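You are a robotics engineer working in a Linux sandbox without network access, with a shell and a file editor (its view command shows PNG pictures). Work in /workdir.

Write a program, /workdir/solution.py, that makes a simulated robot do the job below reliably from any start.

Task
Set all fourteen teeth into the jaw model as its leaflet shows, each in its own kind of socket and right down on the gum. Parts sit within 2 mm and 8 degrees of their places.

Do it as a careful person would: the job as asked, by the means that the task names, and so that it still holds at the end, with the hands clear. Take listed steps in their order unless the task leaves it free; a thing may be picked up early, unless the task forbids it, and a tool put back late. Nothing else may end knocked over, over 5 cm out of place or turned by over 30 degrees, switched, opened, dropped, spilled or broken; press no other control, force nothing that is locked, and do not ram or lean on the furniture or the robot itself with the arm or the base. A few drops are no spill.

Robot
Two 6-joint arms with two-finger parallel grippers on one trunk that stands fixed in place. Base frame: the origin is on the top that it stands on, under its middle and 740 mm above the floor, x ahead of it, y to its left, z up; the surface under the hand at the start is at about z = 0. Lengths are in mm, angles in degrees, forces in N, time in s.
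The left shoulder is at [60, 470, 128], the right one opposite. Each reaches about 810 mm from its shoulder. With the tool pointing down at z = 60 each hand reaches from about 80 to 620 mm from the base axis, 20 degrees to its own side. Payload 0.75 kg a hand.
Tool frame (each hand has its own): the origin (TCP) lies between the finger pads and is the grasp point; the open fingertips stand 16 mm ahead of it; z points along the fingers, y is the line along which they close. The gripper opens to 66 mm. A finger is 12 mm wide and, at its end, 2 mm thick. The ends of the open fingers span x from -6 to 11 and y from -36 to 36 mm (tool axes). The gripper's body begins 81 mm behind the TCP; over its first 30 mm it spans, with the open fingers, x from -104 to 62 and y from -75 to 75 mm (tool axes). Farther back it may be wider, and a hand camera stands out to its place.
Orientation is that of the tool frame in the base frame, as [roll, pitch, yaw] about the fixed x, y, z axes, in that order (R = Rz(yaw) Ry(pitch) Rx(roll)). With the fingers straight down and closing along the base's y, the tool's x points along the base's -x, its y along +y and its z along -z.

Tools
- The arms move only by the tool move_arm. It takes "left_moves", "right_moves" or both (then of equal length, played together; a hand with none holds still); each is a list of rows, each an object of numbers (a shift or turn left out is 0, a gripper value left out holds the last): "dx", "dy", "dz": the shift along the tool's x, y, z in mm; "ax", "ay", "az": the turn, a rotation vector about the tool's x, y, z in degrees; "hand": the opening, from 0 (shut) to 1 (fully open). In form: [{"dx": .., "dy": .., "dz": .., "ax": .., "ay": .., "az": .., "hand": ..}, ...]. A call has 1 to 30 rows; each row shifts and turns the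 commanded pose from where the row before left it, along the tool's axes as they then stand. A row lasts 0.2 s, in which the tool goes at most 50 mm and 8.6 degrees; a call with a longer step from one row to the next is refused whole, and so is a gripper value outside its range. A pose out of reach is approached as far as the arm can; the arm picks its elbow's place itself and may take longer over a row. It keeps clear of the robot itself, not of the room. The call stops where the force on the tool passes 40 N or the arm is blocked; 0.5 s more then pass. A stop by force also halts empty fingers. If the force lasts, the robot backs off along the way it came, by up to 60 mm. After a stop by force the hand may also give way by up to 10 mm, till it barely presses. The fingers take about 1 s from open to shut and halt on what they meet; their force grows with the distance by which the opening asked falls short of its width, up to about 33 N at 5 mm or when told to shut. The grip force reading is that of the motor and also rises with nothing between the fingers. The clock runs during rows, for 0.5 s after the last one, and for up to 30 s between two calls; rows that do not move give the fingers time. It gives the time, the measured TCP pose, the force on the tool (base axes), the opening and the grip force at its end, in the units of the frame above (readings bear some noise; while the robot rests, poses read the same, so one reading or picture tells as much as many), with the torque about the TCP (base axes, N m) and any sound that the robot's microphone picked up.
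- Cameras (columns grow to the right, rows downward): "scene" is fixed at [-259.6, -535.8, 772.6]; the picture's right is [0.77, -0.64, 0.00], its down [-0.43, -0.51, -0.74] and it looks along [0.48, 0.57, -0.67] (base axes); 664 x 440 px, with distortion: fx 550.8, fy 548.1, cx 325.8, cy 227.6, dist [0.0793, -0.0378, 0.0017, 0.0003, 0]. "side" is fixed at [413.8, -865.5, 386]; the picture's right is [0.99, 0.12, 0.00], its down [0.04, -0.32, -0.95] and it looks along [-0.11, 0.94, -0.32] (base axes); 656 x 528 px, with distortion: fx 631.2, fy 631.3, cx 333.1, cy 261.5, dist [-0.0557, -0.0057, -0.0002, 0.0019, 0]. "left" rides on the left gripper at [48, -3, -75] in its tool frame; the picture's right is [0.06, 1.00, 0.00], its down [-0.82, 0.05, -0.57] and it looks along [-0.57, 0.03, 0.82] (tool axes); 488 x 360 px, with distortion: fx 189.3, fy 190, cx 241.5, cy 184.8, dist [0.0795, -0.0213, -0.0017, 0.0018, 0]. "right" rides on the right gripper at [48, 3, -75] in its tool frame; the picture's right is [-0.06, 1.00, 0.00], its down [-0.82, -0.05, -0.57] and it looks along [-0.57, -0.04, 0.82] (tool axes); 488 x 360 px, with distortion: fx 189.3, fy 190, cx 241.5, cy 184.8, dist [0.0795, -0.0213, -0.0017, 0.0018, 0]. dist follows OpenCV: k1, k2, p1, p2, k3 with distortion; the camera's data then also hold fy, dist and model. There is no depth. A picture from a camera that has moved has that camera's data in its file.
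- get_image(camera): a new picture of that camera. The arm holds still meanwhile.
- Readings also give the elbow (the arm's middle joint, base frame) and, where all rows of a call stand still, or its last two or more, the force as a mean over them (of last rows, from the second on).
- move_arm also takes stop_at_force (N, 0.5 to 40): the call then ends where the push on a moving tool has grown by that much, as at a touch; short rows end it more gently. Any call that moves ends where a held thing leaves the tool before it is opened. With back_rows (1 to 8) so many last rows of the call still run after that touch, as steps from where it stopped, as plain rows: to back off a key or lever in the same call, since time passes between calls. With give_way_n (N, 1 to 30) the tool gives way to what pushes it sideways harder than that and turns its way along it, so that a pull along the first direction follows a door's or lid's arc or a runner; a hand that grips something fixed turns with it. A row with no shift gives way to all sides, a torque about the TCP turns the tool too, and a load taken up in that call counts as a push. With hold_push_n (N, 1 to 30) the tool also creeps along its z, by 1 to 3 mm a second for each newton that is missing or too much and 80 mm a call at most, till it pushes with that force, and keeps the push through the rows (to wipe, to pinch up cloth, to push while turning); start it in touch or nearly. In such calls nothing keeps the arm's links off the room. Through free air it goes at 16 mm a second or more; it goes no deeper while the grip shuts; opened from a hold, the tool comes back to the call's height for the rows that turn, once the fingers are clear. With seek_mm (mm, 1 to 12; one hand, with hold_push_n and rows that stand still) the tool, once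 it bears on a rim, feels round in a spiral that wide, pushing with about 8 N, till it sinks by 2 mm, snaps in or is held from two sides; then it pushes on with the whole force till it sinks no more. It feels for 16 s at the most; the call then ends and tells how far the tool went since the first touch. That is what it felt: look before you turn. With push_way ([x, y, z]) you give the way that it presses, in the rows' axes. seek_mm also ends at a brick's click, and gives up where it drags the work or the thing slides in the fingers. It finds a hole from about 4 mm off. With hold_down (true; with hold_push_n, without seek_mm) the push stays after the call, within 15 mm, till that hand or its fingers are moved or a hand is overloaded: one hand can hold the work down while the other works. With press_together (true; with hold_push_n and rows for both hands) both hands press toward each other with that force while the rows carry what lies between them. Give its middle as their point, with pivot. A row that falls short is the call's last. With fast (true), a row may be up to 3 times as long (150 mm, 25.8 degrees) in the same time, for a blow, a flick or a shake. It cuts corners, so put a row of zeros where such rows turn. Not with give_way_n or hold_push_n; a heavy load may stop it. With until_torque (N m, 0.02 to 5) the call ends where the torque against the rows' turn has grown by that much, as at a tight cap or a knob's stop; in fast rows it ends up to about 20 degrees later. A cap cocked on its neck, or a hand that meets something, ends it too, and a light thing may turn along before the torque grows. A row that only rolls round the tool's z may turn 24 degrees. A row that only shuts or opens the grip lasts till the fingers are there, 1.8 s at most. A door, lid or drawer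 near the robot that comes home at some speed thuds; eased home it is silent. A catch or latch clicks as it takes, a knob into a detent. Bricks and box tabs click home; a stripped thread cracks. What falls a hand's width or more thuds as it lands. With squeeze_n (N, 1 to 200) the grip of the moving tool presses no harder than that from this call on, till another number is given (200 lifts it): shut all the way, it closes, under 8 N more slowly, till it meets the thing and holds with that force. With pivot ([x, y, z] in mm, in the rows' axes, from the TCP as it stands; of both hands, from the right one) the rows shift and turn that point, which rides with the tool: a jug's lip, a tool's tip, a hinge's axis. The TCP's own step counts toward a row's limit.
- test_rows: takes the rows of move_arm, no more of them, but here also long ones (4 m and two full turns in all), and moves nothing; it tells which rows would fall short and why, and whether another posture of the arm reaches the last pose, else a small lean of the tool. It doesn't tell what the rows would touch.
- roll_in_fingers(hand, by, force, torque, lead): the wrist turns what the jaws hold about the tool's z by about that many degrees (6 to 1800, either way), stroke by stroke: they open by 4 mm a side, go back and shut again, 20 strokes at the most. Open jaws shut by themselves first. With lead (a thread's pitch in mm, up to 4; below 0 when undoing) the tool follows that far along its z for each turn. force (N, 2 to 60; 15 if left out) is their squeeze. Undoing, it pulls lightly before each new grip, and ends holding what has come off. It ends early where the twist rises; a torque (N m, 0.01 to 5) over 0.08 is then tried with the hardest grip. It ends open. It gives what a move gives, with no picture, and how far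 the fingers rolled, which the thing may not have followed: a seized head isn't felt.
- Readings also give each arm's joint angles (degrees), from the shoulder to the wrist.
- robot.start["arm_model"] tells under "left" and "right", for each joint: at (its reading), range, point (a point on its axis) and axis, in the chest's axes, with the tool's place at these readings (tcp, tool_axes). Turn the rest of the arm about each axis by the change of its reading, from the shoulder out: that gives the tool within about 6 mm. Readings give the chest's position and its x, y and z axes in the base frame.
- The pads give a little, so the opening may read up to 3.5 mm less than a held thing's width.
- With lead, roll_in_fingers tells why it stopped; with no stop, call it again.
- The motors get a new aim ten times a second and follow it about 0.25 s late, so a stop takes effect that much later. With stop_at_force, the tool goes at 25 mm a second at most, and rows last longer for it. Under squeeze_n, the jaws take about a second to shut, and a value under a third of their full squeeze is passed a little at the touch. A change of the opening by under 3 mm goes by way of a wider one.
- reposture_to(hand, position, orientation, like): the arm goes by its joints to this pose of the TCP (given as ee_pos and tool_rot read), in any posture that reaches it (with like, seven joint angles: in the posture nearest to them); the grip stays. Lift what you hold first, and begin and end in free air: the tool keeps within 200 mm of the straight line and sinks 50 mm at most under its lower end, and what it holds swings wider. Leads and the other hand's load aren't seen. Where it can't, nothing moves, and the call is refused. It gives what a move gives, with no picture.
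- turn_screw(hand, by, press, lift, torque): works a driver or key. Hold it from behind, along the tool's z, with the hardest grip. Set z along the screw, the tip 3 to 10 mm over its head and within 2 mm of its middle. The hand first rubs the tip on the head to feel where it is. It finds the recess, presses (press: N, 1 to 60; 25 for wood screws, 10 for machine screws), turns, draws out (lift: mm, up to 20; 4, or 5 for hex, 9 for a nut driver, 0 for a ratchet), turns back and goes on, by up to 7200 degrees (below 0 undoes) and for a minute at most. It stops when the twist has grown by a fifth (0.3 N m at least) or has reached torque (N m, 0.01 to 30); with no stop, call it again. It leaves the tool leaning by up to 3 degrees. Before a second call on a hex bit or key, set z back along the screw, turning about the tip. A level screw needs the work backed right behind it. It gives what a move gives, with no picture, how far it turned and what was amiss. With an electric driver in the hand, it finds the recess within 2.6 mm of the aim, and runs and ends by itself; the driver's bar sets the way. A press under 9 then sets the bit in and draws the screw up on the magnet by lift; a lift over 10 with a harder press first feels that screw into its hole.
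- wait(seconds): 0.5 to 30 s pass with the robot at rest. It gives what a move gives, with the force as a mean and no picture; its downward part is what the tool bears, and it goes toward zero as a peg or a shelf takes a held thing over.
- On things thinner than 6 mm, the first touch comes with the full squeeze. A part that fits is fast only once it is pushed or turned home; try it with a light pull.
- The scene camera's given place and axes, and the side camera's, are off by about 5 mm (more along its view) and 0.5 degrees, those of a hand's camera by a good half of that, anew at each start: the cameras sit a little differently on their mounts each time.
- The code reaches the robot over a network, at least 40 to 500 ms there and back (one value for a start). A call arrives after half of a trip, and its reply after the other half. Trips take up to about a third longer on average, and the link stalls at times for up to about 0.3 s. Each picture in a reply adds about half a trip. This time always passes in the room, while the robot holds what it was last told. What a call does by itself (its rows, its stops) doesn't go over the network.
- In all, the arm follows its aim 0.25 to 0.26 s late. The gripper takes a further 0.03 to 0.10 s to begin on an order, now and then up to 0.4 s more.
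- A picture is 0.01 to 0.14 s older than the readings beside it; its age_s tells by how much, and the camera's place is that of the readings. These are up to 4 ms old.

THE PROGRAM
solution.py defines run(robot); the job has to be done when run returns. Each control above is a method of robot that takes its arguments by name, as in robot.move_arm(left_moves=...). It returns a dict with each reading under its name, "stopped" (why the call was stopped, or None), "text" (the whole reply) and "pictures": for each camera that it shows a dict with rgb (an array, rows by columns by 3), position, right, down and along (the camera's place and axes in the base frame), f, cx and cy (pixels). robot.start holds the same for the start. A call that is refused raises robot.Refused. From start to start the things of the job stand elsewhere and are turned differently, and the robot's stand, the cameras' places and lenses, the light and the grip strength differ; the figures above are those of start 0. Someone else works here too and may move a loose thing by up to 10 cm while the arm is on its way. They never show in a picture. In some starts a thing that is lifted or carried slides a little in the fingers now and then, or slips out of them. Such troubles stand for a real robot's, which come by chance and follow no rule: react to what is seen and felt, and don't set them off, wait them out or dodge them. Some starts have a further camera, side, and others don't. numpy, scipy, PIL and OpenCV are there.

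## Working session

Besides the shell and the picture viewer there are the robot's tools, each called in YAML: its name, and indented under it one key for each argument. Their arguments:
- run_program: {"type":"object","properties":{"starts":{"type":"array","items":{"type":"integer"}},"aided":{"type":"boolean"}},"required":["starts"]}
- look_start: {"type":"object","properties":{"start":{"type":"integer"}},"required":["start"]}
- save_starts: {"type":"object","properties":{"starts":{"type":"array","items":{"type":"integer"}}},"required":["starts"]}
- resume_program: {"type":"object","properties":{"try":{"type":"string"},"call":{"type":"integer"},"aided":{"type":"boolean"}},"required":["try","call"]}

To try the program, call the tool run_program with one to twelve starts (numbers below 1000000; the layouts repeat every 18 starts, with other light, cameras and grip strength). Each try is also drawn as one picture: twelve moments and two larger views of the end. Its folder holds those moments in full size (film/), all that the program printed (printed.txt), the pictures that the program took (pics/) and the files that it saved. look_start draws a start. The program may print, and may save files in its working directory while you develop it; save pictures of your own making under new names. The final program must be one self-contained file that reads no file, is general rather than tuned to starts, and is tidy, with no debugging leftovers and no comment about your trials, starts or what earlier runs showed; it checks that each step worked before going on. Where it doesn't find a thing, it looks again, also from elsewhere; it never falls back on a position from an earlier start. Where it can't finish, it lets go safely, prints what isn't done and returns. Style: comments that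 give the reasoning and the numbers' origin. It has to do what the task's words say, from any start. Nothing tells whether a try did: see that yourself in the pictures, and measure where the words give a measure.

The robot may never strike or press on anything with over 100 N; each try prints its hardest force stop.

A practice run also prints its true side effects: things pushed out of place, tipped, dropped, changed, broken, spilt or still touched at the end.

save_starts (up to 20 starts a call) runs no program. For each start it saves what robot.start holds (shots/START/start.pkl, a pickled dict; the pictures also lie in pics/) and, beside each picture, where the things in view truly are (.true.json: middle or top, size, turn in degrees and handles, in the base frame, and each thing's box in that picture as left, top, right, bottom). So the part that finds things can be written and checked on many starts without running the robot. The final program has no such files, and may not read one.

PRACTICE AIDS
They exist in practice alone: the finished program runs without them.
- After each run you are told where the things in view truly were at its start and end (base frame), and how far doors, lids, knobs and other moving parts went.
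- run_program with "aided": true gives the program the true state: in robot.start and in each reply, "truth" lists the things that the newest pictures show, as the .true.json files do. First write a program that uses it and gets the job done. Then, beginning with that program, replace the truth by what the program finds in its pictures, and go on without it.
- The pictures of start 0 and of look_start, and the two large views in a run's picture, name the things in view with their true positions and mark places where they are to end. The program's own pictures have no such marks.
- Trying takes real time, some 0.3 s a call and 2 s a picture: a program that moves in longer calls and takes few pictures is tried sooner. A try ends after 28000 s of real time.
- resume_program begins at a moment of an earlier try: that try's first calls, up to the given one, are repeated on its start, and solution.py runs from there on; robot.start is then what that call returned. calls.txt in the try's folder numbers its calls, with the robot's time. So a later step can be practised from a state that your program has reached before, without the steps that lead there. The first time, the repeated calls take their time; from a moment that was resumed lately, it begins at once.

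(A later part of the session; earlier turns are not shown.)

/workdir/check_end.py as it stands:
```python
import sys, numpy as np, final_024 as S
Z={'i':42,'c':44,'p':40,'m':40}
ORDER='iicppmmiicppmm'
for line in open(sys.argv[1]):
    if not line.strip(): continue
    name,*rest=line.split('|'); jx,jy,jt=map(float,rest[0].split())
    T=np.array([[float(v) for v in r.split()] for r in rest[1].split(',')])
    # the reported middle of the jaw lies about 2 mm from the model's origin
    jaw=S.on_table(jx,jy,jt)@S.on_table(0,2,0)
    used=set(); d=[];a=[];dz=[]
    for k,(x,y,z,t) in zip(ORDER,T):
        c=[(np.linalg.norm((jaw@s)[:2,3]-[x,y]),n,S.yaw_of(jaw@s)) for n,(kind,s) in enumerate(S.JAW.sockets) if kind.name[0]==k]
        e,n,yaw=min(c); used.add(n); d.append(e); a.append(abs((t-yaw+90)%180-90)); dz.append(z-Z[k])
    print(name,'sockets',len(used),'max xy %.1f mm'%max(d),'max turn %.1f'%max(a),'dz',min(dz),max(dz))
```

run_program:
  starts: [500016,500034,500052,500004,500005,500007,500008,500011,500014,500018,500020,500021]

```text
start 500016: the program ran to its end; ended at 1299 s after 591 calls; force stops 0; side effects: none; picture: runs/029_start500016/film.png
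truly, at the start (base frame, mm): jaw model base middle [266.0, 31.0, 19.0], turned -89.0 degrees; incisor tooth middle [441.0, -253.0, 23.0], turned -57.0 degrees; incisor tooth middle [230.0, -112.0, 8.0], turned 31.0 degrees; canine tooth middle [444.0, 188.0, 25.0], turned -63.0 degrees; premolar tooth middle [416.0, 367.0, 21.0], turned -138.0 degrees; premolar tooth middle [94.0, 18.0, 21.0], turned -64.0 degrees; molar tooth middle [281.0, 368.0, 21.0], turned 85.0 degrees; molar tooth middle [455.0, 267.0, 21.0], turned 79.0 degrees; incisor tooth middle [279.0, 176.0, 23.0], turned -101.0 degrees; incisor tooth middle [93.0, 279.0, 23.0], turned 134.0 degrees; canine tooth middle [139.0, -109.0, 25.0], turned -98.0 degrees; premolar tooth middle [200.0, -280.0, 21.0], turned -14.0 degrees; premolar tooth middle [225.0, 182.0, 21.0], turned -179.0 degrees; molar tooth middle [449.0, 19.0, 21.0], turned 124.0 degrees; molar tooth middle [29.0, 137.0, 21.0], turned -79.0 degrees; lens holder middle [428.0, -480.0, 5.0], turned -89.0 degrees
truly, at the end (base frame, mm): jaw model base middle [267.0, 31.0, 19.0], turned -89.0 degrees; incisor tooth middle [203.0, 21.0, 42.0], turned 102.0 degrees; incisor tooth middle [203.0, 39.0, 42.0], turned 79.0 degrees; canine tooth middle [221.0, 71.0, 44.0], turned -134.0 degrees; premolar tooth middle [240.0, -23.0, 40.0], turned 149.0 degrees; premolar tooth middle [257.0, 94.0, 40.0], turned 23.0 degrees; molar tooth middle [282.0, 103.0, 40.0], turned 14.0 degrees; molar tooth middle [285.0, -40.0, 40.0], turned 168.0 degrees; incisor tooth middle [210.0, 4.0, 42.0], turned 122.0 degrees; incisor tooth middle [209.0, 55.0, 42.0], turned 62.0 degrees; canine tooth middle [222.0, -10.0, 44.0], turned 136.0 degrees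; premolar tooth middle [259.0, -33.0, 40.0], turned 161.0 degrees; premolar tooth middle [237.0, 84.0, 40.0], turned 33.0 degrees; molar tooth middle [316.0, -44.0, 40.0], turned 178.0 degrees; molar tooth middle [313.0, 108.0, 40.0], turned -177.0 degrees; cooling fan middle [245.0, -355.0, 30.0], turned 0.0 degrees
Trying again: the molar is not where it was seen.
Trying again: the molar at [457. 269.  24.] is gone.
14 of 14 teeth are set.

start 500034: the program ran to its end; ended at 931 s after 529 calls; force stops 0; side effects: none; picture: runs/029_start500034/film.png
truly, at the start (base frame, mm): jaw model base middle [266.0, 31.0, 19.0], turned -89.0 degrees; incisor tooth middle [441.0, -253.0, 23.0], turned -57.0 degrees; incisor tooth middle [230.0, -112.0, 8.0], turned 31.0 degrees; canine tooth middle [444.0, 188.0, 25.0], turned -63.0 degrees; premolar tooth middle [416.0, 367.0, 21.0], turned -138.0 degrees; premolar tooth middle [94.0, 18.0, 21.0], turned -64.0 degrees; molar tooth middle [281.0, 368.0, 21.0], turned 85.0 degrees; molar tooth middle [455.0, 267.0, 21.0], turned 79.0 degrees; incisor tooth middle [279.0, 176.0, 23.0], turned -101.0 degrees; incisor tooth middle [93.0, 279.0, 23.0], turned 134.0 degrees; canine tooth middle [139.0, -109.0, 25.0], turned -98.0 degrees; premolar tooth middle [200.0, -280.0, 21.0], turned -14.0 degrees; premolar tooth middle [225.0, 182.0, 21.0], turned -179.0 degrees; molar tooth middle [449.0, 19.0, 21.0], turned 124.0 degrees; molar tooth middle [29.0, 137.0, 21.0], turned -79.0 degrees; lens holder middle [428.0, -480.0, 5.0], turned -89.0 degrees
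truly, at the end (base frame, mm): jaw model base middle [266.0, 31.0, 19.0], turned -89.0 degrees; incisor tooth middle [204.0, 21.0, 42.0], turned 102.0 degrees; incisor tooth middle [210.0, 4.0, 42.0], turned -59.0 degrees; canine tooth middle [221.0, 71.0, 44.0], turned 45.0 degrees; premolar tooth middle [239.0, -24.0, 40.0], turned 149.0 degrees; premolar tooth middle [257.0, 94.0, 40.0], turned -158.0 degrees; molar tooth middle [282.0, 103.0, 40.0], turned -165.0 degrees; molar tooth middle [284.0, -40.0, 40.0], turned 168.0 degrees; incisor tooth middle [203.0, 39.0, 42.0], turned -100.0 degrees; incisor tooth middle [209.0, 56.0, 42.0], turned 61.0 degrees; canine tooth middle [222.0, -10.0, 44.0], turned 136.0 degrees; premolar tooth middle [259.0, -32.0, 40.0], turned -22.0 degrees; premolar tooth middle [237.0, 84.0, 40.0], turned 32.0 degrees; molar tooth middle [316.0, -44.0, 40.0], turned 178.0 degrees; molar tooth middle [314.0, 108.0, 40.0], turned 4.0 degrees; cooling fan middle [245.0, -355.0, 30.0], turned 0.0 degrees
Trying again: the incisor is not where it was seen.
Trying again: the incisor at [107.   1.   6.] is gone.
14 of 14 teeth are set.

start 500052: the program ran to its end; ended at 944 s after 547 calls; force stops 0; side effects: none; picture: runs/029_start500052/film.png
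truly, at the start (base frame, mm): jaw model base middle [266.0, 31.0, 19.0], turned -89.0 degrees; incisor tooth middle [441.0, -253.0, 23.0], turned -57.0 degrees; incisor tooth middle [230.0, -112.0, 8.0], turned 31.0 degrees; canine tooth middle [444.0, 188.0, 25.0], turned -63.0 degrees; premolar tooth middle [416.0, 367.0, 21.0], turned -138.0 degrees; premolar tooth middle [94.0, 18.0, 21.0], turned -64.0 degrees; molar tooth middle [281.0, 368.0, 21.0], turned 85.0 degrees; molar tooth middle [455.0, 267.0, 21.0], turned 79.0 degrees; incisor tooth middle [279.0, 176.0, 23.0], turned -101.0 degrees; incisor tooth middle [93.0, 279.0, 23.0], turned 134.0 degrees; canine tooth middle [139.0, -109.0, 25.0], turned -98.0 degrees; premolar tooth middle [200.0, -280.0, 21.0], turned -14.0 degrees; premolar tooth middle [225.0, 182.0, 21.0], turned -179.0 degrees; molar tooth middle [449.0, 19.0, 21.0], turned 124.0 degrees; molar tooth middle [29.0, 137.0, 21.0], turned -79.0 degrees; lens holder middle [428.0, -480.0, 5.0], turned -89.0 degrees
truly, at the end (base frame, mm): jaw model base middle [266.0, 31.0, 19.0], turned -89.0 degrees; incisor tooth middle [204.0, 21.0, 42.0], turned 102.0 degrees; incisor tooth middle [209.0, 55.0, 42.0], turned 61.0 degrees; canine tooth middle [222.0, -11.0, 44.0], turned -44.0 degrees; premolar tooth middle [239.0, -23.0, 40.0], turned -31.0 degrees; premolar tooth middle [256.0, 94.0, 40.0], turned -157.0 degrees; molar tooth middle [314.0, 108.0, 40.0], turned 4.0 degrees; molar tooth middle [282.0, 103.0, 40.0], turned 13.0 degrees; incisor tooth middle [203.0, 39.0, 42.0], turned 80.0 degrees; incisor tooth middle [210.0, 5.0, 42.0], turned -59.0 degrees; canine tooth middle [221.0, 71.0, 44.0], turned -134.0 degrees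; premolar tooth middle [259.0, -32.0, 40.0], turned -22.0 degrees; premolar tooth middle [238.0, 84.0, 40.0], turned -148.0 degrees; molar tooth middle [316.0, -43.0, 40.0], turned -2.0 degrees; molar tooth middle [285.0, -40.0, 40.0], turned -12.0 degrees; cooling fan middle [245.0, -355.0, 30.0], turned 0.0 degrees
Trying again: the molar is not where it was seen.
Trying again: the molar at [447.  14.  24.] is gone.
14 of 14 teeth are set.

start 500004: the program ran to its end; ended at 874 s after 462 calls; force stops 0; side effects: none; picture: runs/029_start500004/film.png
truly, at the start (base frame, mm): jaw model base middle [352.0, -56.0, 19.0], turned -2.0 degrees; incisor tooth middle [275.0, -385.0, 23.0], turned -174.0 degrees; incisor tooth middle [183.0, -78.0, 23.0], turned 70.0 degrees; canine tooth middle [131.0, 108.0, 25.0], turned -34.0 degrees; premolar tooth middle [88.0, 68.0, 21.0], turned 91.0 degrees; premolar tooth middle [454.0, 171.0, 21.0], turned -8.0 degrees; molar tooth middle [117.0, 251.0, 21.0], turned 151.0 degrees; molar tooth middle [306.0, 72.0, 21.0], turned 98.0 degrees; incisor tooth middle [166.0, -168.0, 23.0], turned -110.0 degrees; incisor tooth middle [207.0, 311.0, 23.0], turned 108.0 degrees; canine tooth middle [437.0, 70.0, 25.0], turned 80.0 degrees; premolar tooth middle [376.0, -322.0, 21.0], turned -95.0 degrees; premolar tooth middle [476.0, 218.0, 21.0], turned -44.0 degrees; molar tooth middle [108.0, 17.0, 21.0], turned -162.0 degrees; molar tooth middle [418.0, 260.0, 21.0], turned -162.0 degrees; tooth rack middle [310.0, 160.0, 11.0], turned -90.0 degrees
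truly, at the end (base frame, mm): jaw model base middle [353.0, -56.0, 19.0], turned -2.0 degrees; incisor tooth middle [376.0, -113.0, 42.0], turned 28.0 degrees; incisor tooth middle [325.0, -111.0, 42.0], turned 148.0 degrees; canine tooth middle [310.0, -99.0, 44.0], turned -46.0 degrees; premolar tooth middle [416.0, -66.0, 40.0], turned -115.0 degrees; premolar tooth middle [289.0, -62.0, 40.0], turned -70.0 degrees; molar tooth middle [282.0, -36.0, 40.0], turned -79.0 degrees; molar tooth middle [424.0, -41.0, 40.0], turned 75.0 degrees; incisor tooth middle [342.0, -118.0, 42.0], turned -11.0 degrees; incisor tooth middle [359.0, -119.0, 42.0], turned 9.0 degrees; canine tooth middle [391.0, -102.0, 44.0], turned 44.0 degrees; premolar tooth middle [405.0, -85.0, 40.0], turned -124.0 degrees; premolar tooth middle [298.0, -82.0, 40.0], turned -60.0 degrees; molar tooth middle [430.0, -10.0, 40.0], turned 85.0 degrees; molar tooth middle [278.0, -5.0, 40.0], turned 91.0 degrees; cooling fan middle [245.0, -455.0, 30.0], turned 0.0 degrees
14 of 14 teeth are set.

start 500005: the program ran to its end; ended at 959 s after 498 calls; force stops 0; side effects: none; picture: runs/029_start500005/film.png
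truly, at the start (base frame, mm): jaw model base middle [298.0, 34.0, 19.0], turned -91.0 degrees; incisor tooth middle [176.0, -162.0, 23.0], turned 24.0 degrees; incisor tooth middle [123.0, -13.0, 23.0], turned -75.0 degrees; canine tooth middle [444.0, -38.0, 25.0], turned -20.0 degrees; premolar tooth middle [430.0, 21.0, 21.0], turned 148.0 degrees; premolar tooth middle [162.0, 87.0, 21.0], turned -146.0 degrees; molar tooth middle [431.0, 84.0, 21.0], turned 111.0 degrees; molar tooth middle [454.0, 169.0, 21.0], turned 126.0 degrees; incisor tooth middle [473.0, -169.0, 23.0], turned -31.0 degrees; incisor tooth middle [182.0, 264.0, 7.0], turned 165.0 degrees; canine tooth middle [443.0, -87.0, 25.0], turned 94.0 degrees; premolar tooth middle [142.0, -57.0, 21.0], turned 50.0 degrees; premolar tooth middle [455.0, 267.0, 21.0], turned 35.0 degrees; molar tooth middle [381.0, -310.0, 21.0], turned -121.0 degrees; molar tooth middle [117.0, 291.0, 21.0], turned -177.0 degrees; tooth rack middle [310.0, -190.0, 11.0], turned -90.0 degrees
truly, at the end (base frame, mm): jaw model base middle [298.0, 34.0, 19.0], turned -91.0 degrees; incisor tooth middle [234.0, 27.0, 42.0], turned 99.0 degrees; incisor tooth middle [241.0, 61.0, 42.0], turned -121.0 degrees; canine tooth middle [252.0, -6.0, 44.0], turned -46.0 degrees; premolar tooth middle [288.0, -29.0, 40.0], turned 156.0 degrees; premolar tooth middle [291.0, 98.0, 40.0], turned -159.0 degrees; molar tooth middle [317.0, 105.0, 40.0], turned -169.0 degrees; molar tooth middle [313.0, -38.0, 40.0], turned 166.0 degrees; incisor tooth middle [240.0, 10.0, 42.0], turned 118.0 degrees; incisor tooth middle [235.0, 44.0, 42.0], turned -102.0 degrees; canine tooth middle [254.0, 76.0, 44.0], turned -137.0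 degrees; premolar tooth middle [271.0, 88.0, 40.0], turned -150.0 degrees; premolar tooth middle [268.0, -19.0, 40.0], turned -33.0 degrees; molar tooth middle [344.0, -43.0, 40.0], turned 176.0 degrees; molar tooth middle [348.0, 108.0, 40.0], turned 0.0 degrees; cooling fan middle [245.0, -405.0, 30.0], turned 0.0 degrees
14 of 14 teeth are set.

start 500007: the program ran to its end; ended at 837 s after 477 calls; force stops 0; side effects: none; picture: runs/029_start500007/film.png
truly, at the start (base frame, mm): jaw model base middle [303.0, 10.0, 19.0], turned -90.0 degrees; incisor tooth middle [120.0, -175.0, 23.0], turned 158.0 degrees; incisor tooth middle [446.0, 14.0, 23.0], turned 20.0 degrees; canine tooth middle [255.0, -296.0, 25.0], turned -125.0 degrees; premolar tooth middle [441.0, 205.0, 21.0], turned 153.0 degrees; premolar tooth middle [107.0, 80.0, 21.0], turned -138.0 degrees; molar tooth middle [128.0, -72.0, 21.0], turned -75.0 degrees; molar tooth middle [232.0, 127.0, 13.0], turned -164.0 degrees; incisor tooth middle [446.0, -188.0, 23.0], turned -177.0 degrees; incisor tooth middle [427.0, 102.0, 23.0], turned 115.0 degrees; canine tooth middle [442.0, -50.0, 25.0], turned -126.0 degrees; premolar tooth middle [197.0, -275.0, 21.0], turned 108.0 degrees; premolar tooth middle [314.0, 357.0, 21.0], turned 137.0 degrees; molar tooth middle [311.0, -303.0, 21.0], turned 99.0 degrees; molar tooth middle [122.0, 333.0, 21.0], turned 174.0 degrees; tooth rack middle [310.0, 210.0, 11.0], turned -90.0 degrees
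truly, at the end (base frame, mm): jaw model base middle [303.0, 10.0, 19.0], turned -90.0 degrees; incisor tooth middle [240.0, 19.0, 42.0], turned 79.0 degrees; incisor tooth middle [246.0, 35.0, 42.0], turned 60.0 degrees; canine tooth middle [258.0, 50.0, 44.0], turned 45.0 degrees; premolar tooth middle [275.0, 64.0, 40.0], turned 32.0 degrees; premolar tooth middle [295.0, 73.0, 40.0], turned 22.0 degrees; molar tooth middle [351.0, -66.0, 40.0], turned 177.0 degrees; molar tooth middle [352.0, 85.0, 40.0], turned -177.0 degrees; incisor tooth middle [240.0, 1.0, 42.0], turned 100.0 degrees; incisor tooth middle [246.0, -16.0, 42.0], turned -61.0 degrees; canine tooth middle [258.0, -31.0, 44.0], turned 136.0 degrees; premolar tooth middle [294.0, -53.0, 40.0], turned 158.0 degrees; premolar tooth middle [275.0, -44.0, 40.0], turned 147.0 degrees; molar tooth middle [320.0, -62.0, 40.0], turned 167.0 degrees; molar tooth middle [320.0, 81.0, 40.0], turned -167.0 degrees; cooling fan middle [245.0, -405.0, 30.0], turned 0.0 degrees
14 of 14 teeth are set.

start 500008: the program ran to its end; ended at 756 s after 426 calls; force stops 0; side effects: none; picture: runs/029_start500008/film.png
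truly, at the start (base frame, mm): jaw model base middle [304.0, -8.0, 19.0], turned -92.0 degrees; incisor tooth middle [172.0, -168.0, 23.0], turned 146.0 degrees; incisor tooth middle [430.0, -104.0, 23.0], turned -112.0 degrees; canine tooth middle [246.0, -303.0, 25.0], turned 37.0 degrees; premolar tooth middle [169.0, 249.0, 21.0], turned -155.0 degrees; premolar tooth middle [461.0, 268.0, 21.0], turned 171.0 degrees; molar tooth middle [146.0, 52.0, 21.0], turned 160.0 degrees; molar tooth middle [302.0, 306.0, 21.0], turned 174.0 degrees; incisor tooth middle [328.0, -290.0, 23.0], turned 152.0 degrees; incisor tooth middle [367.0, 323.0, 23.0], turned 33.0 degrees; canine tooth middle [437.0, -161.0, 25.0], turned -62.0 degrees; premolar tooth middle [104.0, -41.0, 21.0], turned -8.0 degrees; premolar tooth middle [448.0, -24.0, 21.0], turned 169.0 degrees; molar tooth middle [468.0, -211.0, 21.0], turned -130.0 degrees; molar tooth middle [446.0, 139.0, 21.0], turned -156.0 degrees; tooth rack middle [310.0, 210.0, 11.0], turned -90.0 degrees
truly, at the end (base frame, mm): jaw model base middle [304.0, -8.0, 19.0], turned -92.0 degrees; incisor tooth middle [248.0, 19.0, 42.0], turned 58.0 degrees; incisor tooth middle [240.0, -15.0, 42.0], turned -81.0 degrees; canine tooth middle [258.0, -47.0, 44.0], turned 132.0 degrees; premolar tooth middle [277.0, 46.0, 40.0], turned 29.0 degrees; premolar tooth middle [297.0, 56.0, 40.0], turned 19.0 degrees; molar tooth middle [349.0, -85.0, 40.0], turned 175.0 degrees; molar tooth middle [323.0, 63.0, 40.0], turned 11.0 degrees; incisor tooth middle [246.0, -32.0, 42.0], turned 118.0 degrees; incisor tooth middle [241.0, 3.0, 42.0], turned 77.0 degrees; canine tooth middle [260.0, 34.0, 44.0], turned -138.0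 degrees; premolar tooth middle [274.0, -61.0, 40.0], turned -33.0 degrees; premolar tooth middle [293.0, -71.0, 40.0], turned -24.0 degrees; molar tooth middle [318.0, -80.0, 40.0], turned 164.0 degrees; molar tooth middle [355.0, 66.0, 40.0], turned -179.0 degrees; cooling fan middle [245.0, -405.0, 30.0], turned 0.0 degrees
14 of 14 teeth are set.

start 500011: the program ran to its end; ended at 812 s after 444 calls; force stops 0; side effects: none; picture: runs/029_start500011/film.png
truly, at the start (base frame, mm): jaw model base middle [303.0, 110.0, 19.0], turned -90.0 degrees; incisor tooth middle [478.0, 26.0, 23.0], turned -78.0 degrees; incisor tooth middle [136.0, -74.0, 23.0], turned -161.0 degrees; canine tooth middle [107.0, -17.0, 25.0], turned -46.0 degrees; premolar tooth middle [89.0, 227.0, 21.0], turned -51.0 degrees; premolar tooth middle [286.0, 407.0, 21.0], turned -123.0 degrees; molar tooth middle [415.0, 247.0, 21.0], turned 137.0 degrees; molar tooth middle [141.0, 205.0, 21.0], turned 62.0 degrees; incisor tooth middle [464.0, -124.0, 23.0], turned -114.0 degrees; incisor tooth middle [448.0, 172.0, 23.0], turned 49.0 degrees; canine tooth middle [445.0, -67.0, 25.0], turned 63.0 degrees; premolar tooth middle [256.0, -241.0, 21.0], turned -117.0 degrees; premolar tooth middle [462.0, 105.0, 21.0], turned -133.0 degrees; molar tooth middle [467.0, -22.0, 21.0], turned 108.0 degrees; molar tooth middle [148.0, 58.0, 21.0], turned -53.0 degrees; tooth rack middle [310.0, -90.0, 11.0], turned -90.0 degrees
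truly, at the end (base frame, mm): jaw model base middle [303.0, 110.0, 19.0], turned -90.0 degrees; incisor tooth middle [240.0, 119.0, 42.0], turned 79.0 degrees; incisor tooth middle [246.0, 135.0, 42.0], turned 60.0 degrees; canine tooth middle [258.0, 151.0, 44.0], turned -134.0 degrees; premolar tooth middle [295.0, 46.0, 40.0], turned 158.0 degrees; premolar tooth middle [275.0, 163.0, 40.0], turned 32.0 degrees; molar tooth middle [320.0, 38.0, 40.0], turned -13.0 degrees; molar tooth middle [352.0, 34.0, 40.0], turned -2.0 degrees; incisor tooth middle [240.0, 101.0, 42.0], turned -79.0 degrees; incisor tooth middle [246.0, 84.0, 42.0], turned 119.0 degrees; canine tooth middle [258.0, 70.0, 44.0], turned 136.0 degrees; premolar tooth middle [275.0, 56.0, 40.0], turned 149.0 degrees; premolar tooth middle [294.0, 173.0, 40.0], turned -160.0 degrees; molar tooth middle [320.0, 181.0, 40.0], turned -168.0 degrees; molar tooth middle [352.0, 186.0, 40.0], turned 3.0 degrees; lamp bar middle [225.0, -435.0, 5.0], turned -88.0 degrees
14 of 14 teeth are set.

start 500014: the program ran to its end; ended at 819 s after 467 calls; force stops 0; side effects: none; picture: runs/029_start500014/film.png
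truly, at the start (base frame, mm): jaw model base middle [305.0, 16.0, 19.0], turned -96.0 degrees; incisor tooth middle [460.0, -40.0, 7.0], turned 99.0 degrees; incisor tooth middle [166.0, -247.0, 23.0], turned -73.0 degrees; canine tooth middle [268.0, -285.0, 25.0], turned -8.0 degrees; premolar tooth middle [282.0, 339.0, 21.0], turned -34.0 degrees; premolar tooth middle [442.0, 345.0, 21.0], turned 71.0 degrees; molar tooth middle [452.0, 218.0, 21.0], turned 113.0 degrees; molar tooth middle [336.0, 341.0, 21.0], turned 44.0 degrees; incisor tooth middle [164.0, 107.0, 23.0], turned -124.0 degrees; incisor tooth middle [447.0, 268.0, 23.0], turned 74.0 degrees; canine tooth middle [123.0, -22.0, 25.0], turned 47.0 degrees; premolar tooth middle [102.0, -200.0, 21.0], turned 44.0 degrees; premolar tooth middle [467.0, 148.0, 21.0], turned 41.0 degrees; molar tooth middle [451.0, -94.0, 13.0], turned -159.0 degrees; molar tooth middle [463.0, 40.0, 21.0], turned 12.0 degrees; tooth rack middle [361.0, -179.0, 11.0], turned -83.0 degrees
truly, at the end (base frame, mm): jaw model base middle [305.0, 16.0, 19.0], turned -96.0 degrees; incisor tooth middle [243.0, 31.0, 42.0], turned 74.0 degrees; incisor tooth middle [241.0, 14.0, 42.0], turned 95.0 degrees; canine tooth middle [256.0, -20.0, 44.0], turned 130.0 degrees; premolar tooth middle [282.0, 73.0, 40.0], turned 25.0 degrees; premolar tooth middle [272.0, -34.0, 40.0], turned -37.0 degrees; molar tooth middle [361.0, 87.0, 40.0], turned 177.0 degrees; molar tooth middle [329.0, 86.0, 40.0], turned 7.0 degrees; incisor tooth middle [246.0, -3.0, 42.0], turned 113.0 degrees; incisor tooth middle [251.0, 47.0, 42.0], turned 53.0 degrees; canine tooth middle [265.0, 61.0, 44.0], turned -141.0 degrees; premolar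 tooth middle [290.0, -46.0, 40.0], turned -28.0 degrees; premolar tooth middle [303.0, 80.0, 40.0], turned -164.0 degrees; molar tooth middle [315.0, -56.0, 40.0], turned 162.0 degrees; molar tooth middle [346.0, -64.0, 40.0], turned -9.0 degrees; cooling fan middle [245.0, -405.0, 30.0], turned 0.0 degrees
14 of 14 teeth are set.

start 500018: the program ran to its end; ended at 884 s after 462 calls; force stops 0; side effects: none; picture: runs/029_start500018/film.png
truly, at the start (base frame, mm): jaw model base middle [170.0, 60.0, 19.0], turned -80.0 degrees; incisor tooth middle [363.0, 7.0, 23.0], turned -84.0 degrees; incisor tooth middle [416.0, 41.0, 23.0], turned 23.0 degrees; canine tooth middle [335.0, 122.0, 25.0], turned -11.0 degrees; premolar tooth middle [505.0, 372.0, 21.0], turned 172.0 degrees; premolar tooth middle [454.0, 108.0, 21.0], turned -5.0 degrees; molar tooth middle [384.0, 367.0, 21.0], turned -29.0 degrees; molar tooth middle [215.0, 395.0, 21.0], turned 17.0 degrees; incisor tooth middle [192.0, -202.0, 23.0], turned -110.0 degrees; incisor tooth middle [445.0, -12.0, 23.0], turned 172.0 degrees; canine tooth middle [363.0, -46.0, 25.0], turned -43.0 degrees; premolar tooth middle [307.0, 55.0, 21.0], turned -172.0 degrees; premolar tooth middle [351.0, 187.0, 21.0], turned -159.0 degrees; molar tooth middle [341.0, -254.0, 21.0], turned 47.0 degrees; molar tooth middle [507.0, 291.0, 21.0], turned 95.0 degrees; lens holder middle [428.0, -480.0, 5.0], turned -89.0 degrees
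truly, at the end (base frame, mm): jaw model base middle [170.0, 60.0, 19.0], turned -80.0 degrees; incisor tooth middle [106.0, 58.0, 42.0], turned 90.0 degrees; incisor tooth middle [118.0, 25.0, 42.0], turned 130.0 degrees; canine tooth middle [118.0, 92.0, 44.0], turned 55.0 degrees; premolar tooth middle [132.0, 108.0, 40.0], turned 43.0 degrees; premolar tooth middle [149.0, 121.0, 40.0], turned 32.0 degrees; molar tooth middle [199.0, -7.0, 40.0], turned 177.0 degrees; molar tooth middle [204.0, 143.0, 40.0], turned -167.0 degrees; incisor tooth middle [109.0, 75.0, 42.0], turned 71.0 degrees; incisor tooth middle [109.0, 40.0, 42.0], turned -69.0 degrees; canine tooth middle [133.0, 12.0, 44.0], turned 146.0 degrees; premolar tooth middle [152.0, 2.0, 40.0], turned 159.0 degrees; premolar tooth middle [172.0, -4.0, 40.0], turned 168.0 degrees; molar tooth middle [231.0, -5.0, 40.0], turned 8.0 degrees; molar tooth middle [173.0, 133.0, 40.0], turned 23.0 degrees; cooling fan middle [245.0, -355.0, 30.0], turned 0.0 degrees
14 of 14 teeth are set.

start 500020: the program ran to its end; ended at 1109 s after 493 calls; force stops 0; side effects: none; picture: runs/029_start500020/film.png
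truly, at the start (base frame, mm): jaw model base middle [291.0, -4.0, 19.0], turned 172.0 degrees; incisor tooth middle [87.0, -164.0, 23.0], turned 65.0 degrees; incisor tooth middle [179.0, -147.0, 23.0], turned 86.0 degrees; canine tooth middle [90.0, -120.0, 25.0], turned -100.0 degrees; premolar tooth middle [452.0, 86.0, 21.0], turned 106.0 degrees; premolar tooth middle [333.0, 363.0, 21.0], turned -174.0 degrees; molar tooth middle [260.0, 145.0, 21.0], turned 55.0 degrees; molar tooth middle [450.0, 31.0, 21.0], turned 26.0 degrees; incisor tooth middle [185.0, -228.0, 23.0], turned 15.0 degrees; incisor tooth middle [356.0, 338.0, 7.0], turned -65.0 degrees; canine tooth middle [452.0, -310.0, 25.0], turned 5.0 degrees; premolar tooth middle [474.0, -242.0, 21.0], turned 65.0 degrees; premolar tooth middle [100.0, 42.0, 21.0], turned -14.0 degrees; molar tooth middle [274.0, -286.0, 21.0], turned 144.0 degrees; molar tooth middle [448.0, 133.0, 21.0], turned 101.0 degrees; tooth rack middle [310.0, -190.0, 11.0], turned -90.0 degrees
truly, at the end (base frame, mm): jaw model base middle [291.0, -4.0, 19.0], turned 172.0 degrees; incisor tooth middle [291.0, 60.0, 42.0], turned 3.0 degrees; incisor tooth middle [324.0, 49.0, 42.0], turned 142.0 degrees; canine tooth middle [338.0, 36.0, 44.0], turned -54.0 degrees; premolar tooth middle [230.0, 14.0, 40.0], turned -120.0 degrees; premolar tooth middle [356.0, -4.0, 40.0], turned 104.0 degrees; molar tooth middle [218.0, -10.0, 40.0], turned -110.0 degrees; molar tooth middle [359.0, -62.0, 40.0], turned -95.0 degrees; incisor tooth middle [274.0, 56.0, 42.0], turned 22.0 degrees; incisor tooth middle [309.0, 58.0, 42.0], turned -19.0 degrees; canine tooth middle [257.0, 47.0, 44.0], turned 37.0 degrees;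 premolar tooth middle [242.0, 32.0, 40.0], turned -130.0 degrees; premolar tooth middle [348.0, 16.0, 40.0], turned 114.0 degrees; molar tooth middle [360.0, -30.0, 40.0], turned -86.0 degrees; molar tooth middle [210.0, -41.0, 40.0], turned -101.0 degrees; cooling fan middle [245.0, -405.0, 30.0], turned 0.0 degrees
Trying again: the incisor is not where it was seen.
Trying again: the incisor at [352. 345.   5.] is gone.
14 of 14 teeth are set.

start 500021: the program ran to its end; ended at 738 s after 437 calls; force stops 0; side effects: none; picture: runs/029_start500021/film.png
truly, at the start (base frame, mm): jaw model base middle [261.0, -7.0, 19.0], turned -91.0 degrees; incisor tooth middle [388.0, -6.0, 23.0], turned 86.0 degrees; incisor tooth middle [335.0, -283.0, 23.0], turned 35.0 degrees; canine tooth middle [69.0, -137.0, 25.0], turned -45.0 degrees; premolar tooth middle [79.0, -34.0, 21.0], turned 159.0 degrees; premolar tooth middle [348.0, 294.0, 21.0], turned -16.0 degrees; molar tooth middle [327.0, 132.0, 21.0], turned -87.0 degrees; molar tooth middle [412.0, 52.0, 21.0], turned 157.0 degrees; incisor tooth middle [119.0, -283.0, 23.0], turned 46.0 degrees; incisor tooth middle [306.0, 347.0, 23.0], turned 71.0 degrees; canine tooth middle [122.0, -149.0, 25.0], turned -17.0 degrees; premolar tooth middle [99.0, -220.0, 21.0], turned -54.0 degrees; premolar tooth middle [98.0, 216.0, 21.0], turned 87.0 degrees; molar tooth middle [414.0, -193.0, 21.0], turned 52.0 degrees; molar tooth middle [110.0, 57.0, 21.0], turned -170.0 degrees; lens holder middle [378.0, -530.0, 5.0], turned -89.0 degrees
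truly, at the end (base frame, mm): jaw model base middle [261.0, -7.0, 19.0], turned -91.0 degrees; incisor tooth middle [204.0, 20.0, 42.0], turned -122.0 degrees; incisor tooth middle [198.0, 3.0, 42.0], turned 79.0 degrees; canine tooth middle [217.0, 35.0, 44.0], turned -137.0 degrees; premolar tooth middle [254.0, 56.0, 40.0], turned 21.0 degrees; premolar tooth middle [234.0, 47.0, 40.0], turned -149.0 degrees; molar tooth middle [311.0, 67.0, 40.0], turned 2.0 degrees; molar tooth middle [279.0, 64.0, 40.0], turned 11.0 degrees; incisor tooth middle [203.0, -31.0, 42.0], turned -61.0 degrees; incisor tooth middle [198.0, -15.0, 42.0], turned -81.0 degrees; canine tooth middle [215.0, -47.0, 44.0], turned 134.0 degrees; premolar tooth middle [250.0, -70.0, 40.0], turned 156.0 degrees; premolar tooth middle [231.0, -60.0, 40.0], turned -34.0 degrees; molar tooth middle [276.0, -79.0, 40.0], turned -14.0 degrees; molar tooth middle [307.0, -84.0, 40.0], turned 176.0 degrees; cooling fan middle [195.0, -405.0, 30.0], turned 0.0 degrees
14 of 14 teeth are set.
```

```bash
cd /workdir && cat > ends_029.txt <<'EOF'
500016|267 31 -89|203 21 42 102,203 39 42 79,221 71 44 -134,240 -23 40 149,257 94 40 23,282 103 40 14,285 -40 40 168,210 4 42 122,209 55 42 62,222 -10 44 136,259 -33 40 161,237 84 40 33,316 -44 40 178,313 108 40 -177
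500034|266 31 -89|204 21 42 102,210 4 42 -59,221 71 44 45,239 -24 40 149,257 94 40 -158,282 103 40 -165,284 -40 40 168,203 39 42 -100,209 56 42 61,222 -10 44 136,259 -32 40 -22,237 84 40 32,316 -44 40 178,314 108 40 4
500052|266 31 -89|204 21 42 102,209 55 42 61,222 -11 44 -44,239 -23 40 -31,256 94 40 -157,314 108 40 4,282 103 40 13,203 39 42 80,210 5 42 -59,221 71 44 -134,259 -32 40 -22,238 84 40 -148,316 -43 40 -2,285 -40 40 -12
500004|353 -56 -2|376 -113 42 28,325 -111 42 148,310 -99 44 -46,416 -66 40 -115,289 -62 40 -70,282 -36 40 -79,424 -41 40 75,342 -118 42 -11,359 -119 42 9,391 -102 44 44,405 -85 40 -124,298 -82 40 -60,430 -10 40 85,278 -5 40 91
500005|298 34 -91|234 27 42 99,241 61 42 -121,252 -6 44 -46,288 -29 40 156,291 98 40 -159,317 105 40 -169,313 -38 40 166,240 10 42 118,235 44 42 -102,254 76 44 -137,271 88 40 -150,268 -19 40 -33,344 -43 40 176,348 108 40 0
500007|303 10 -90|240 19 42 79,246 35 42 60,258 50 44 45,275 64 40 32,295 73 40 22,351 -66 40 177,352 85 40 -177,240 1 42 100,246 -16 42 -61,258 -31 44 136,294 -53 40 158,275 -44 40 147,320 -62 40 167,320 81 40 -167
500008|304 -8 -92|248 19 42 58,240 -15 42 -81,258 -47 44 132,277 46 40 29,297 56 40 19,349 -85 40 175,323 63 40 11,246 -32 42 118,241 3 42 77,260 34 44 -138,274 -61 40 -33,293 -71 40 -24,318 -80 40 164,355 66 40 -179
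500011|303 110 -90|240 119 42 79,246 135 42 60,258 151 44 -134,295 46 40 158,275 163 40 32,320 38 40 -13,352 34 40 -2,240 101 42 -79,246 84 42 119,258 70 44 136,275 56 40 149,294 173 40 -160,320 181 40 -168,352 186 40 3
500014|305 16 -96|243 31 42 74,241 14 42 95,256 -20 44 130,282 73 40 25,272 -34 40 -37,361 87 40 177,329 86 40 7,246 -3 42 113,251 47 42 53,265 61 44 -141,290 -46 40 -28,303 80 40 -164,315 -56 40 162,346 -64 40 -9
500018|170 60 -80|106 58 42 90,118 25 42 130,118 92 44 55,132 108 40 43,149 121 40 32,199 -7 40 177,204 143 40 -167,109 75 42 71,109 40 42 -69,133 12 44 146,152 2 40 159,172 -4 40 168,231 -5 40 8,173 133 40 23
500020|291 -4 172|291 60 42 3,324 49 42 142,338 36 44 -54,230 14 40 -120,356 -4 40 104,218 -10 40 -110,359 -62 40 -95,274 56 42 22,309 58 42 -19,257 47 44 37,242 32 40 -130,348 16 40 114,360 -30 40 -86,210 -41 40 -101
500021|261 -7 -91|204 20 42 -122,198 3 42 79,217 35 44 -137,254 56 40 21,234 47 40 -149,311 67 40 2,279 64 40 11,203 -31 42 -61,198 -15 42 -81,215 -47 44 134,250 -70 40 156,231 -60 40 -34,276 -79 40 -14,307 -84 40 176
EOF
python check_end.py ends_029.txt; cmp solution.py runs/029_start500021/solution.py && echo same file as tried; grep -n -E "open\(|pickle|truth|/workdir|#dbg|sys\b" solution.py; grep -c "print(" solution.py
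```

```text
500016 sockets 14 max xy 1.4 mm max turn 2.0 dz 0.0 0.0
500034 sockets 14 max xy 0.9 mm max turn 1.5 dz 0.0 0.0
500052 sockets 14 max xy 1.0 mm max turn 1.0 dz 0.0 0.0
500004 sockets 14 max xy 1.2 mm max turn 1.7 dz 0.0 0.0
500005 sockets 14 max xy 1.4 mm max turn 1.3 dz 0.0 0.0
500007 sockets 14 max xy 0.9 mm max turn 1.1 dz 0.0 0.0
500008 sockets 14 max xy 1.2 mm max turn 1.5 dz 0.0 0.0
500011 sockets 14 max xy 0.8 mm max turn 2.0 dz 0.0 0.0
500014 sockets 14 max xy 1.1 mm max turn 1.3 dz 0.0 0.0
500018 sockets 14 max xy 1.6 mm max turn 1.1 dz 0.0 0.0
500020 sockets 14 max xy 1.3 mm max turn 0.7 dz 0.0 0.0
500021 sockets 14 max xy 1.5 mm max turn 1.3 dz 0.0 0.0
same file as tried
5
```

View /workdir/runs/029_start500034/film.png

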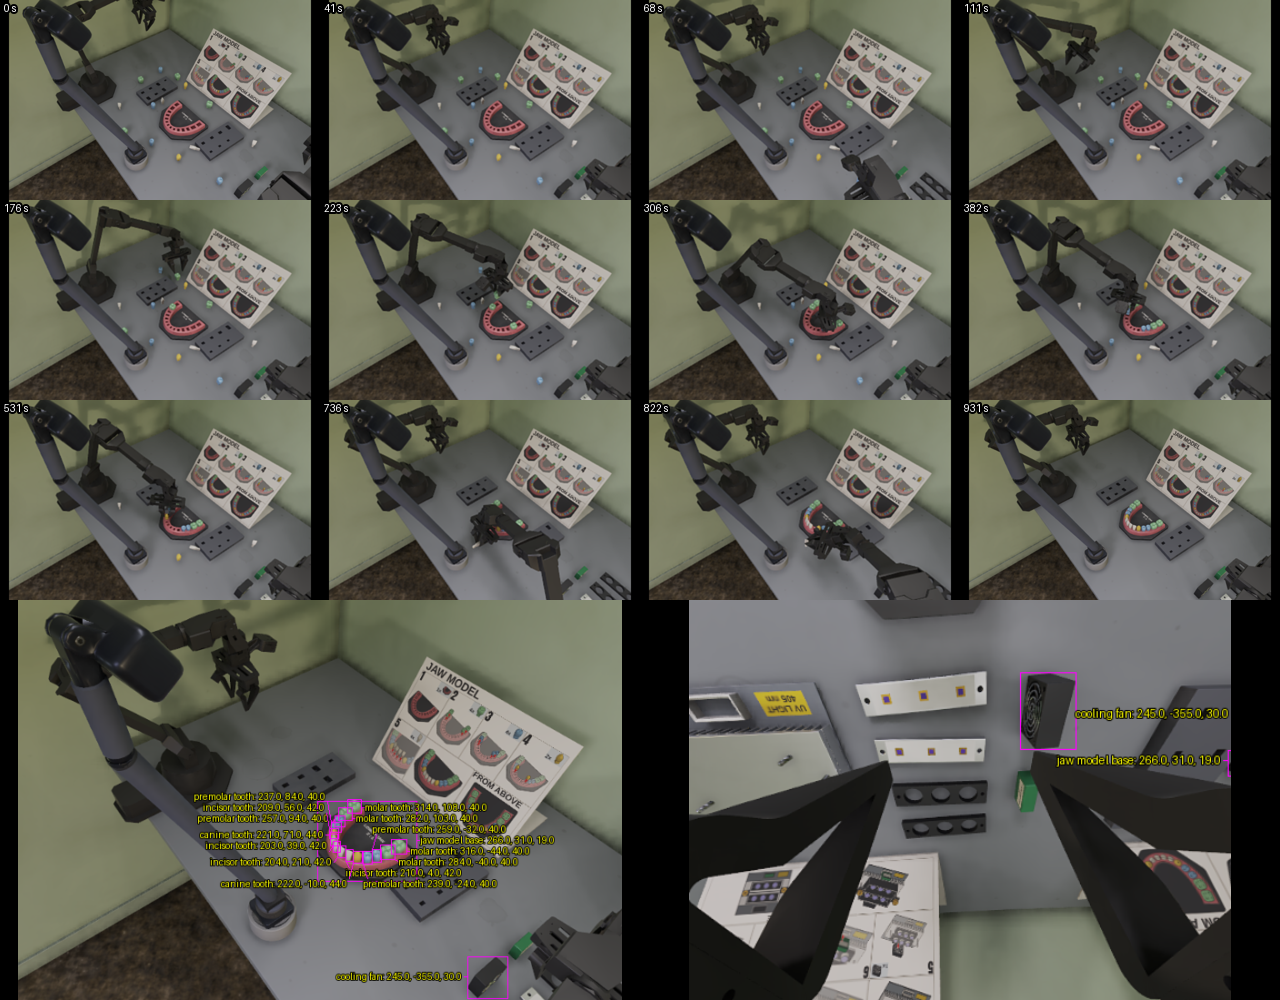

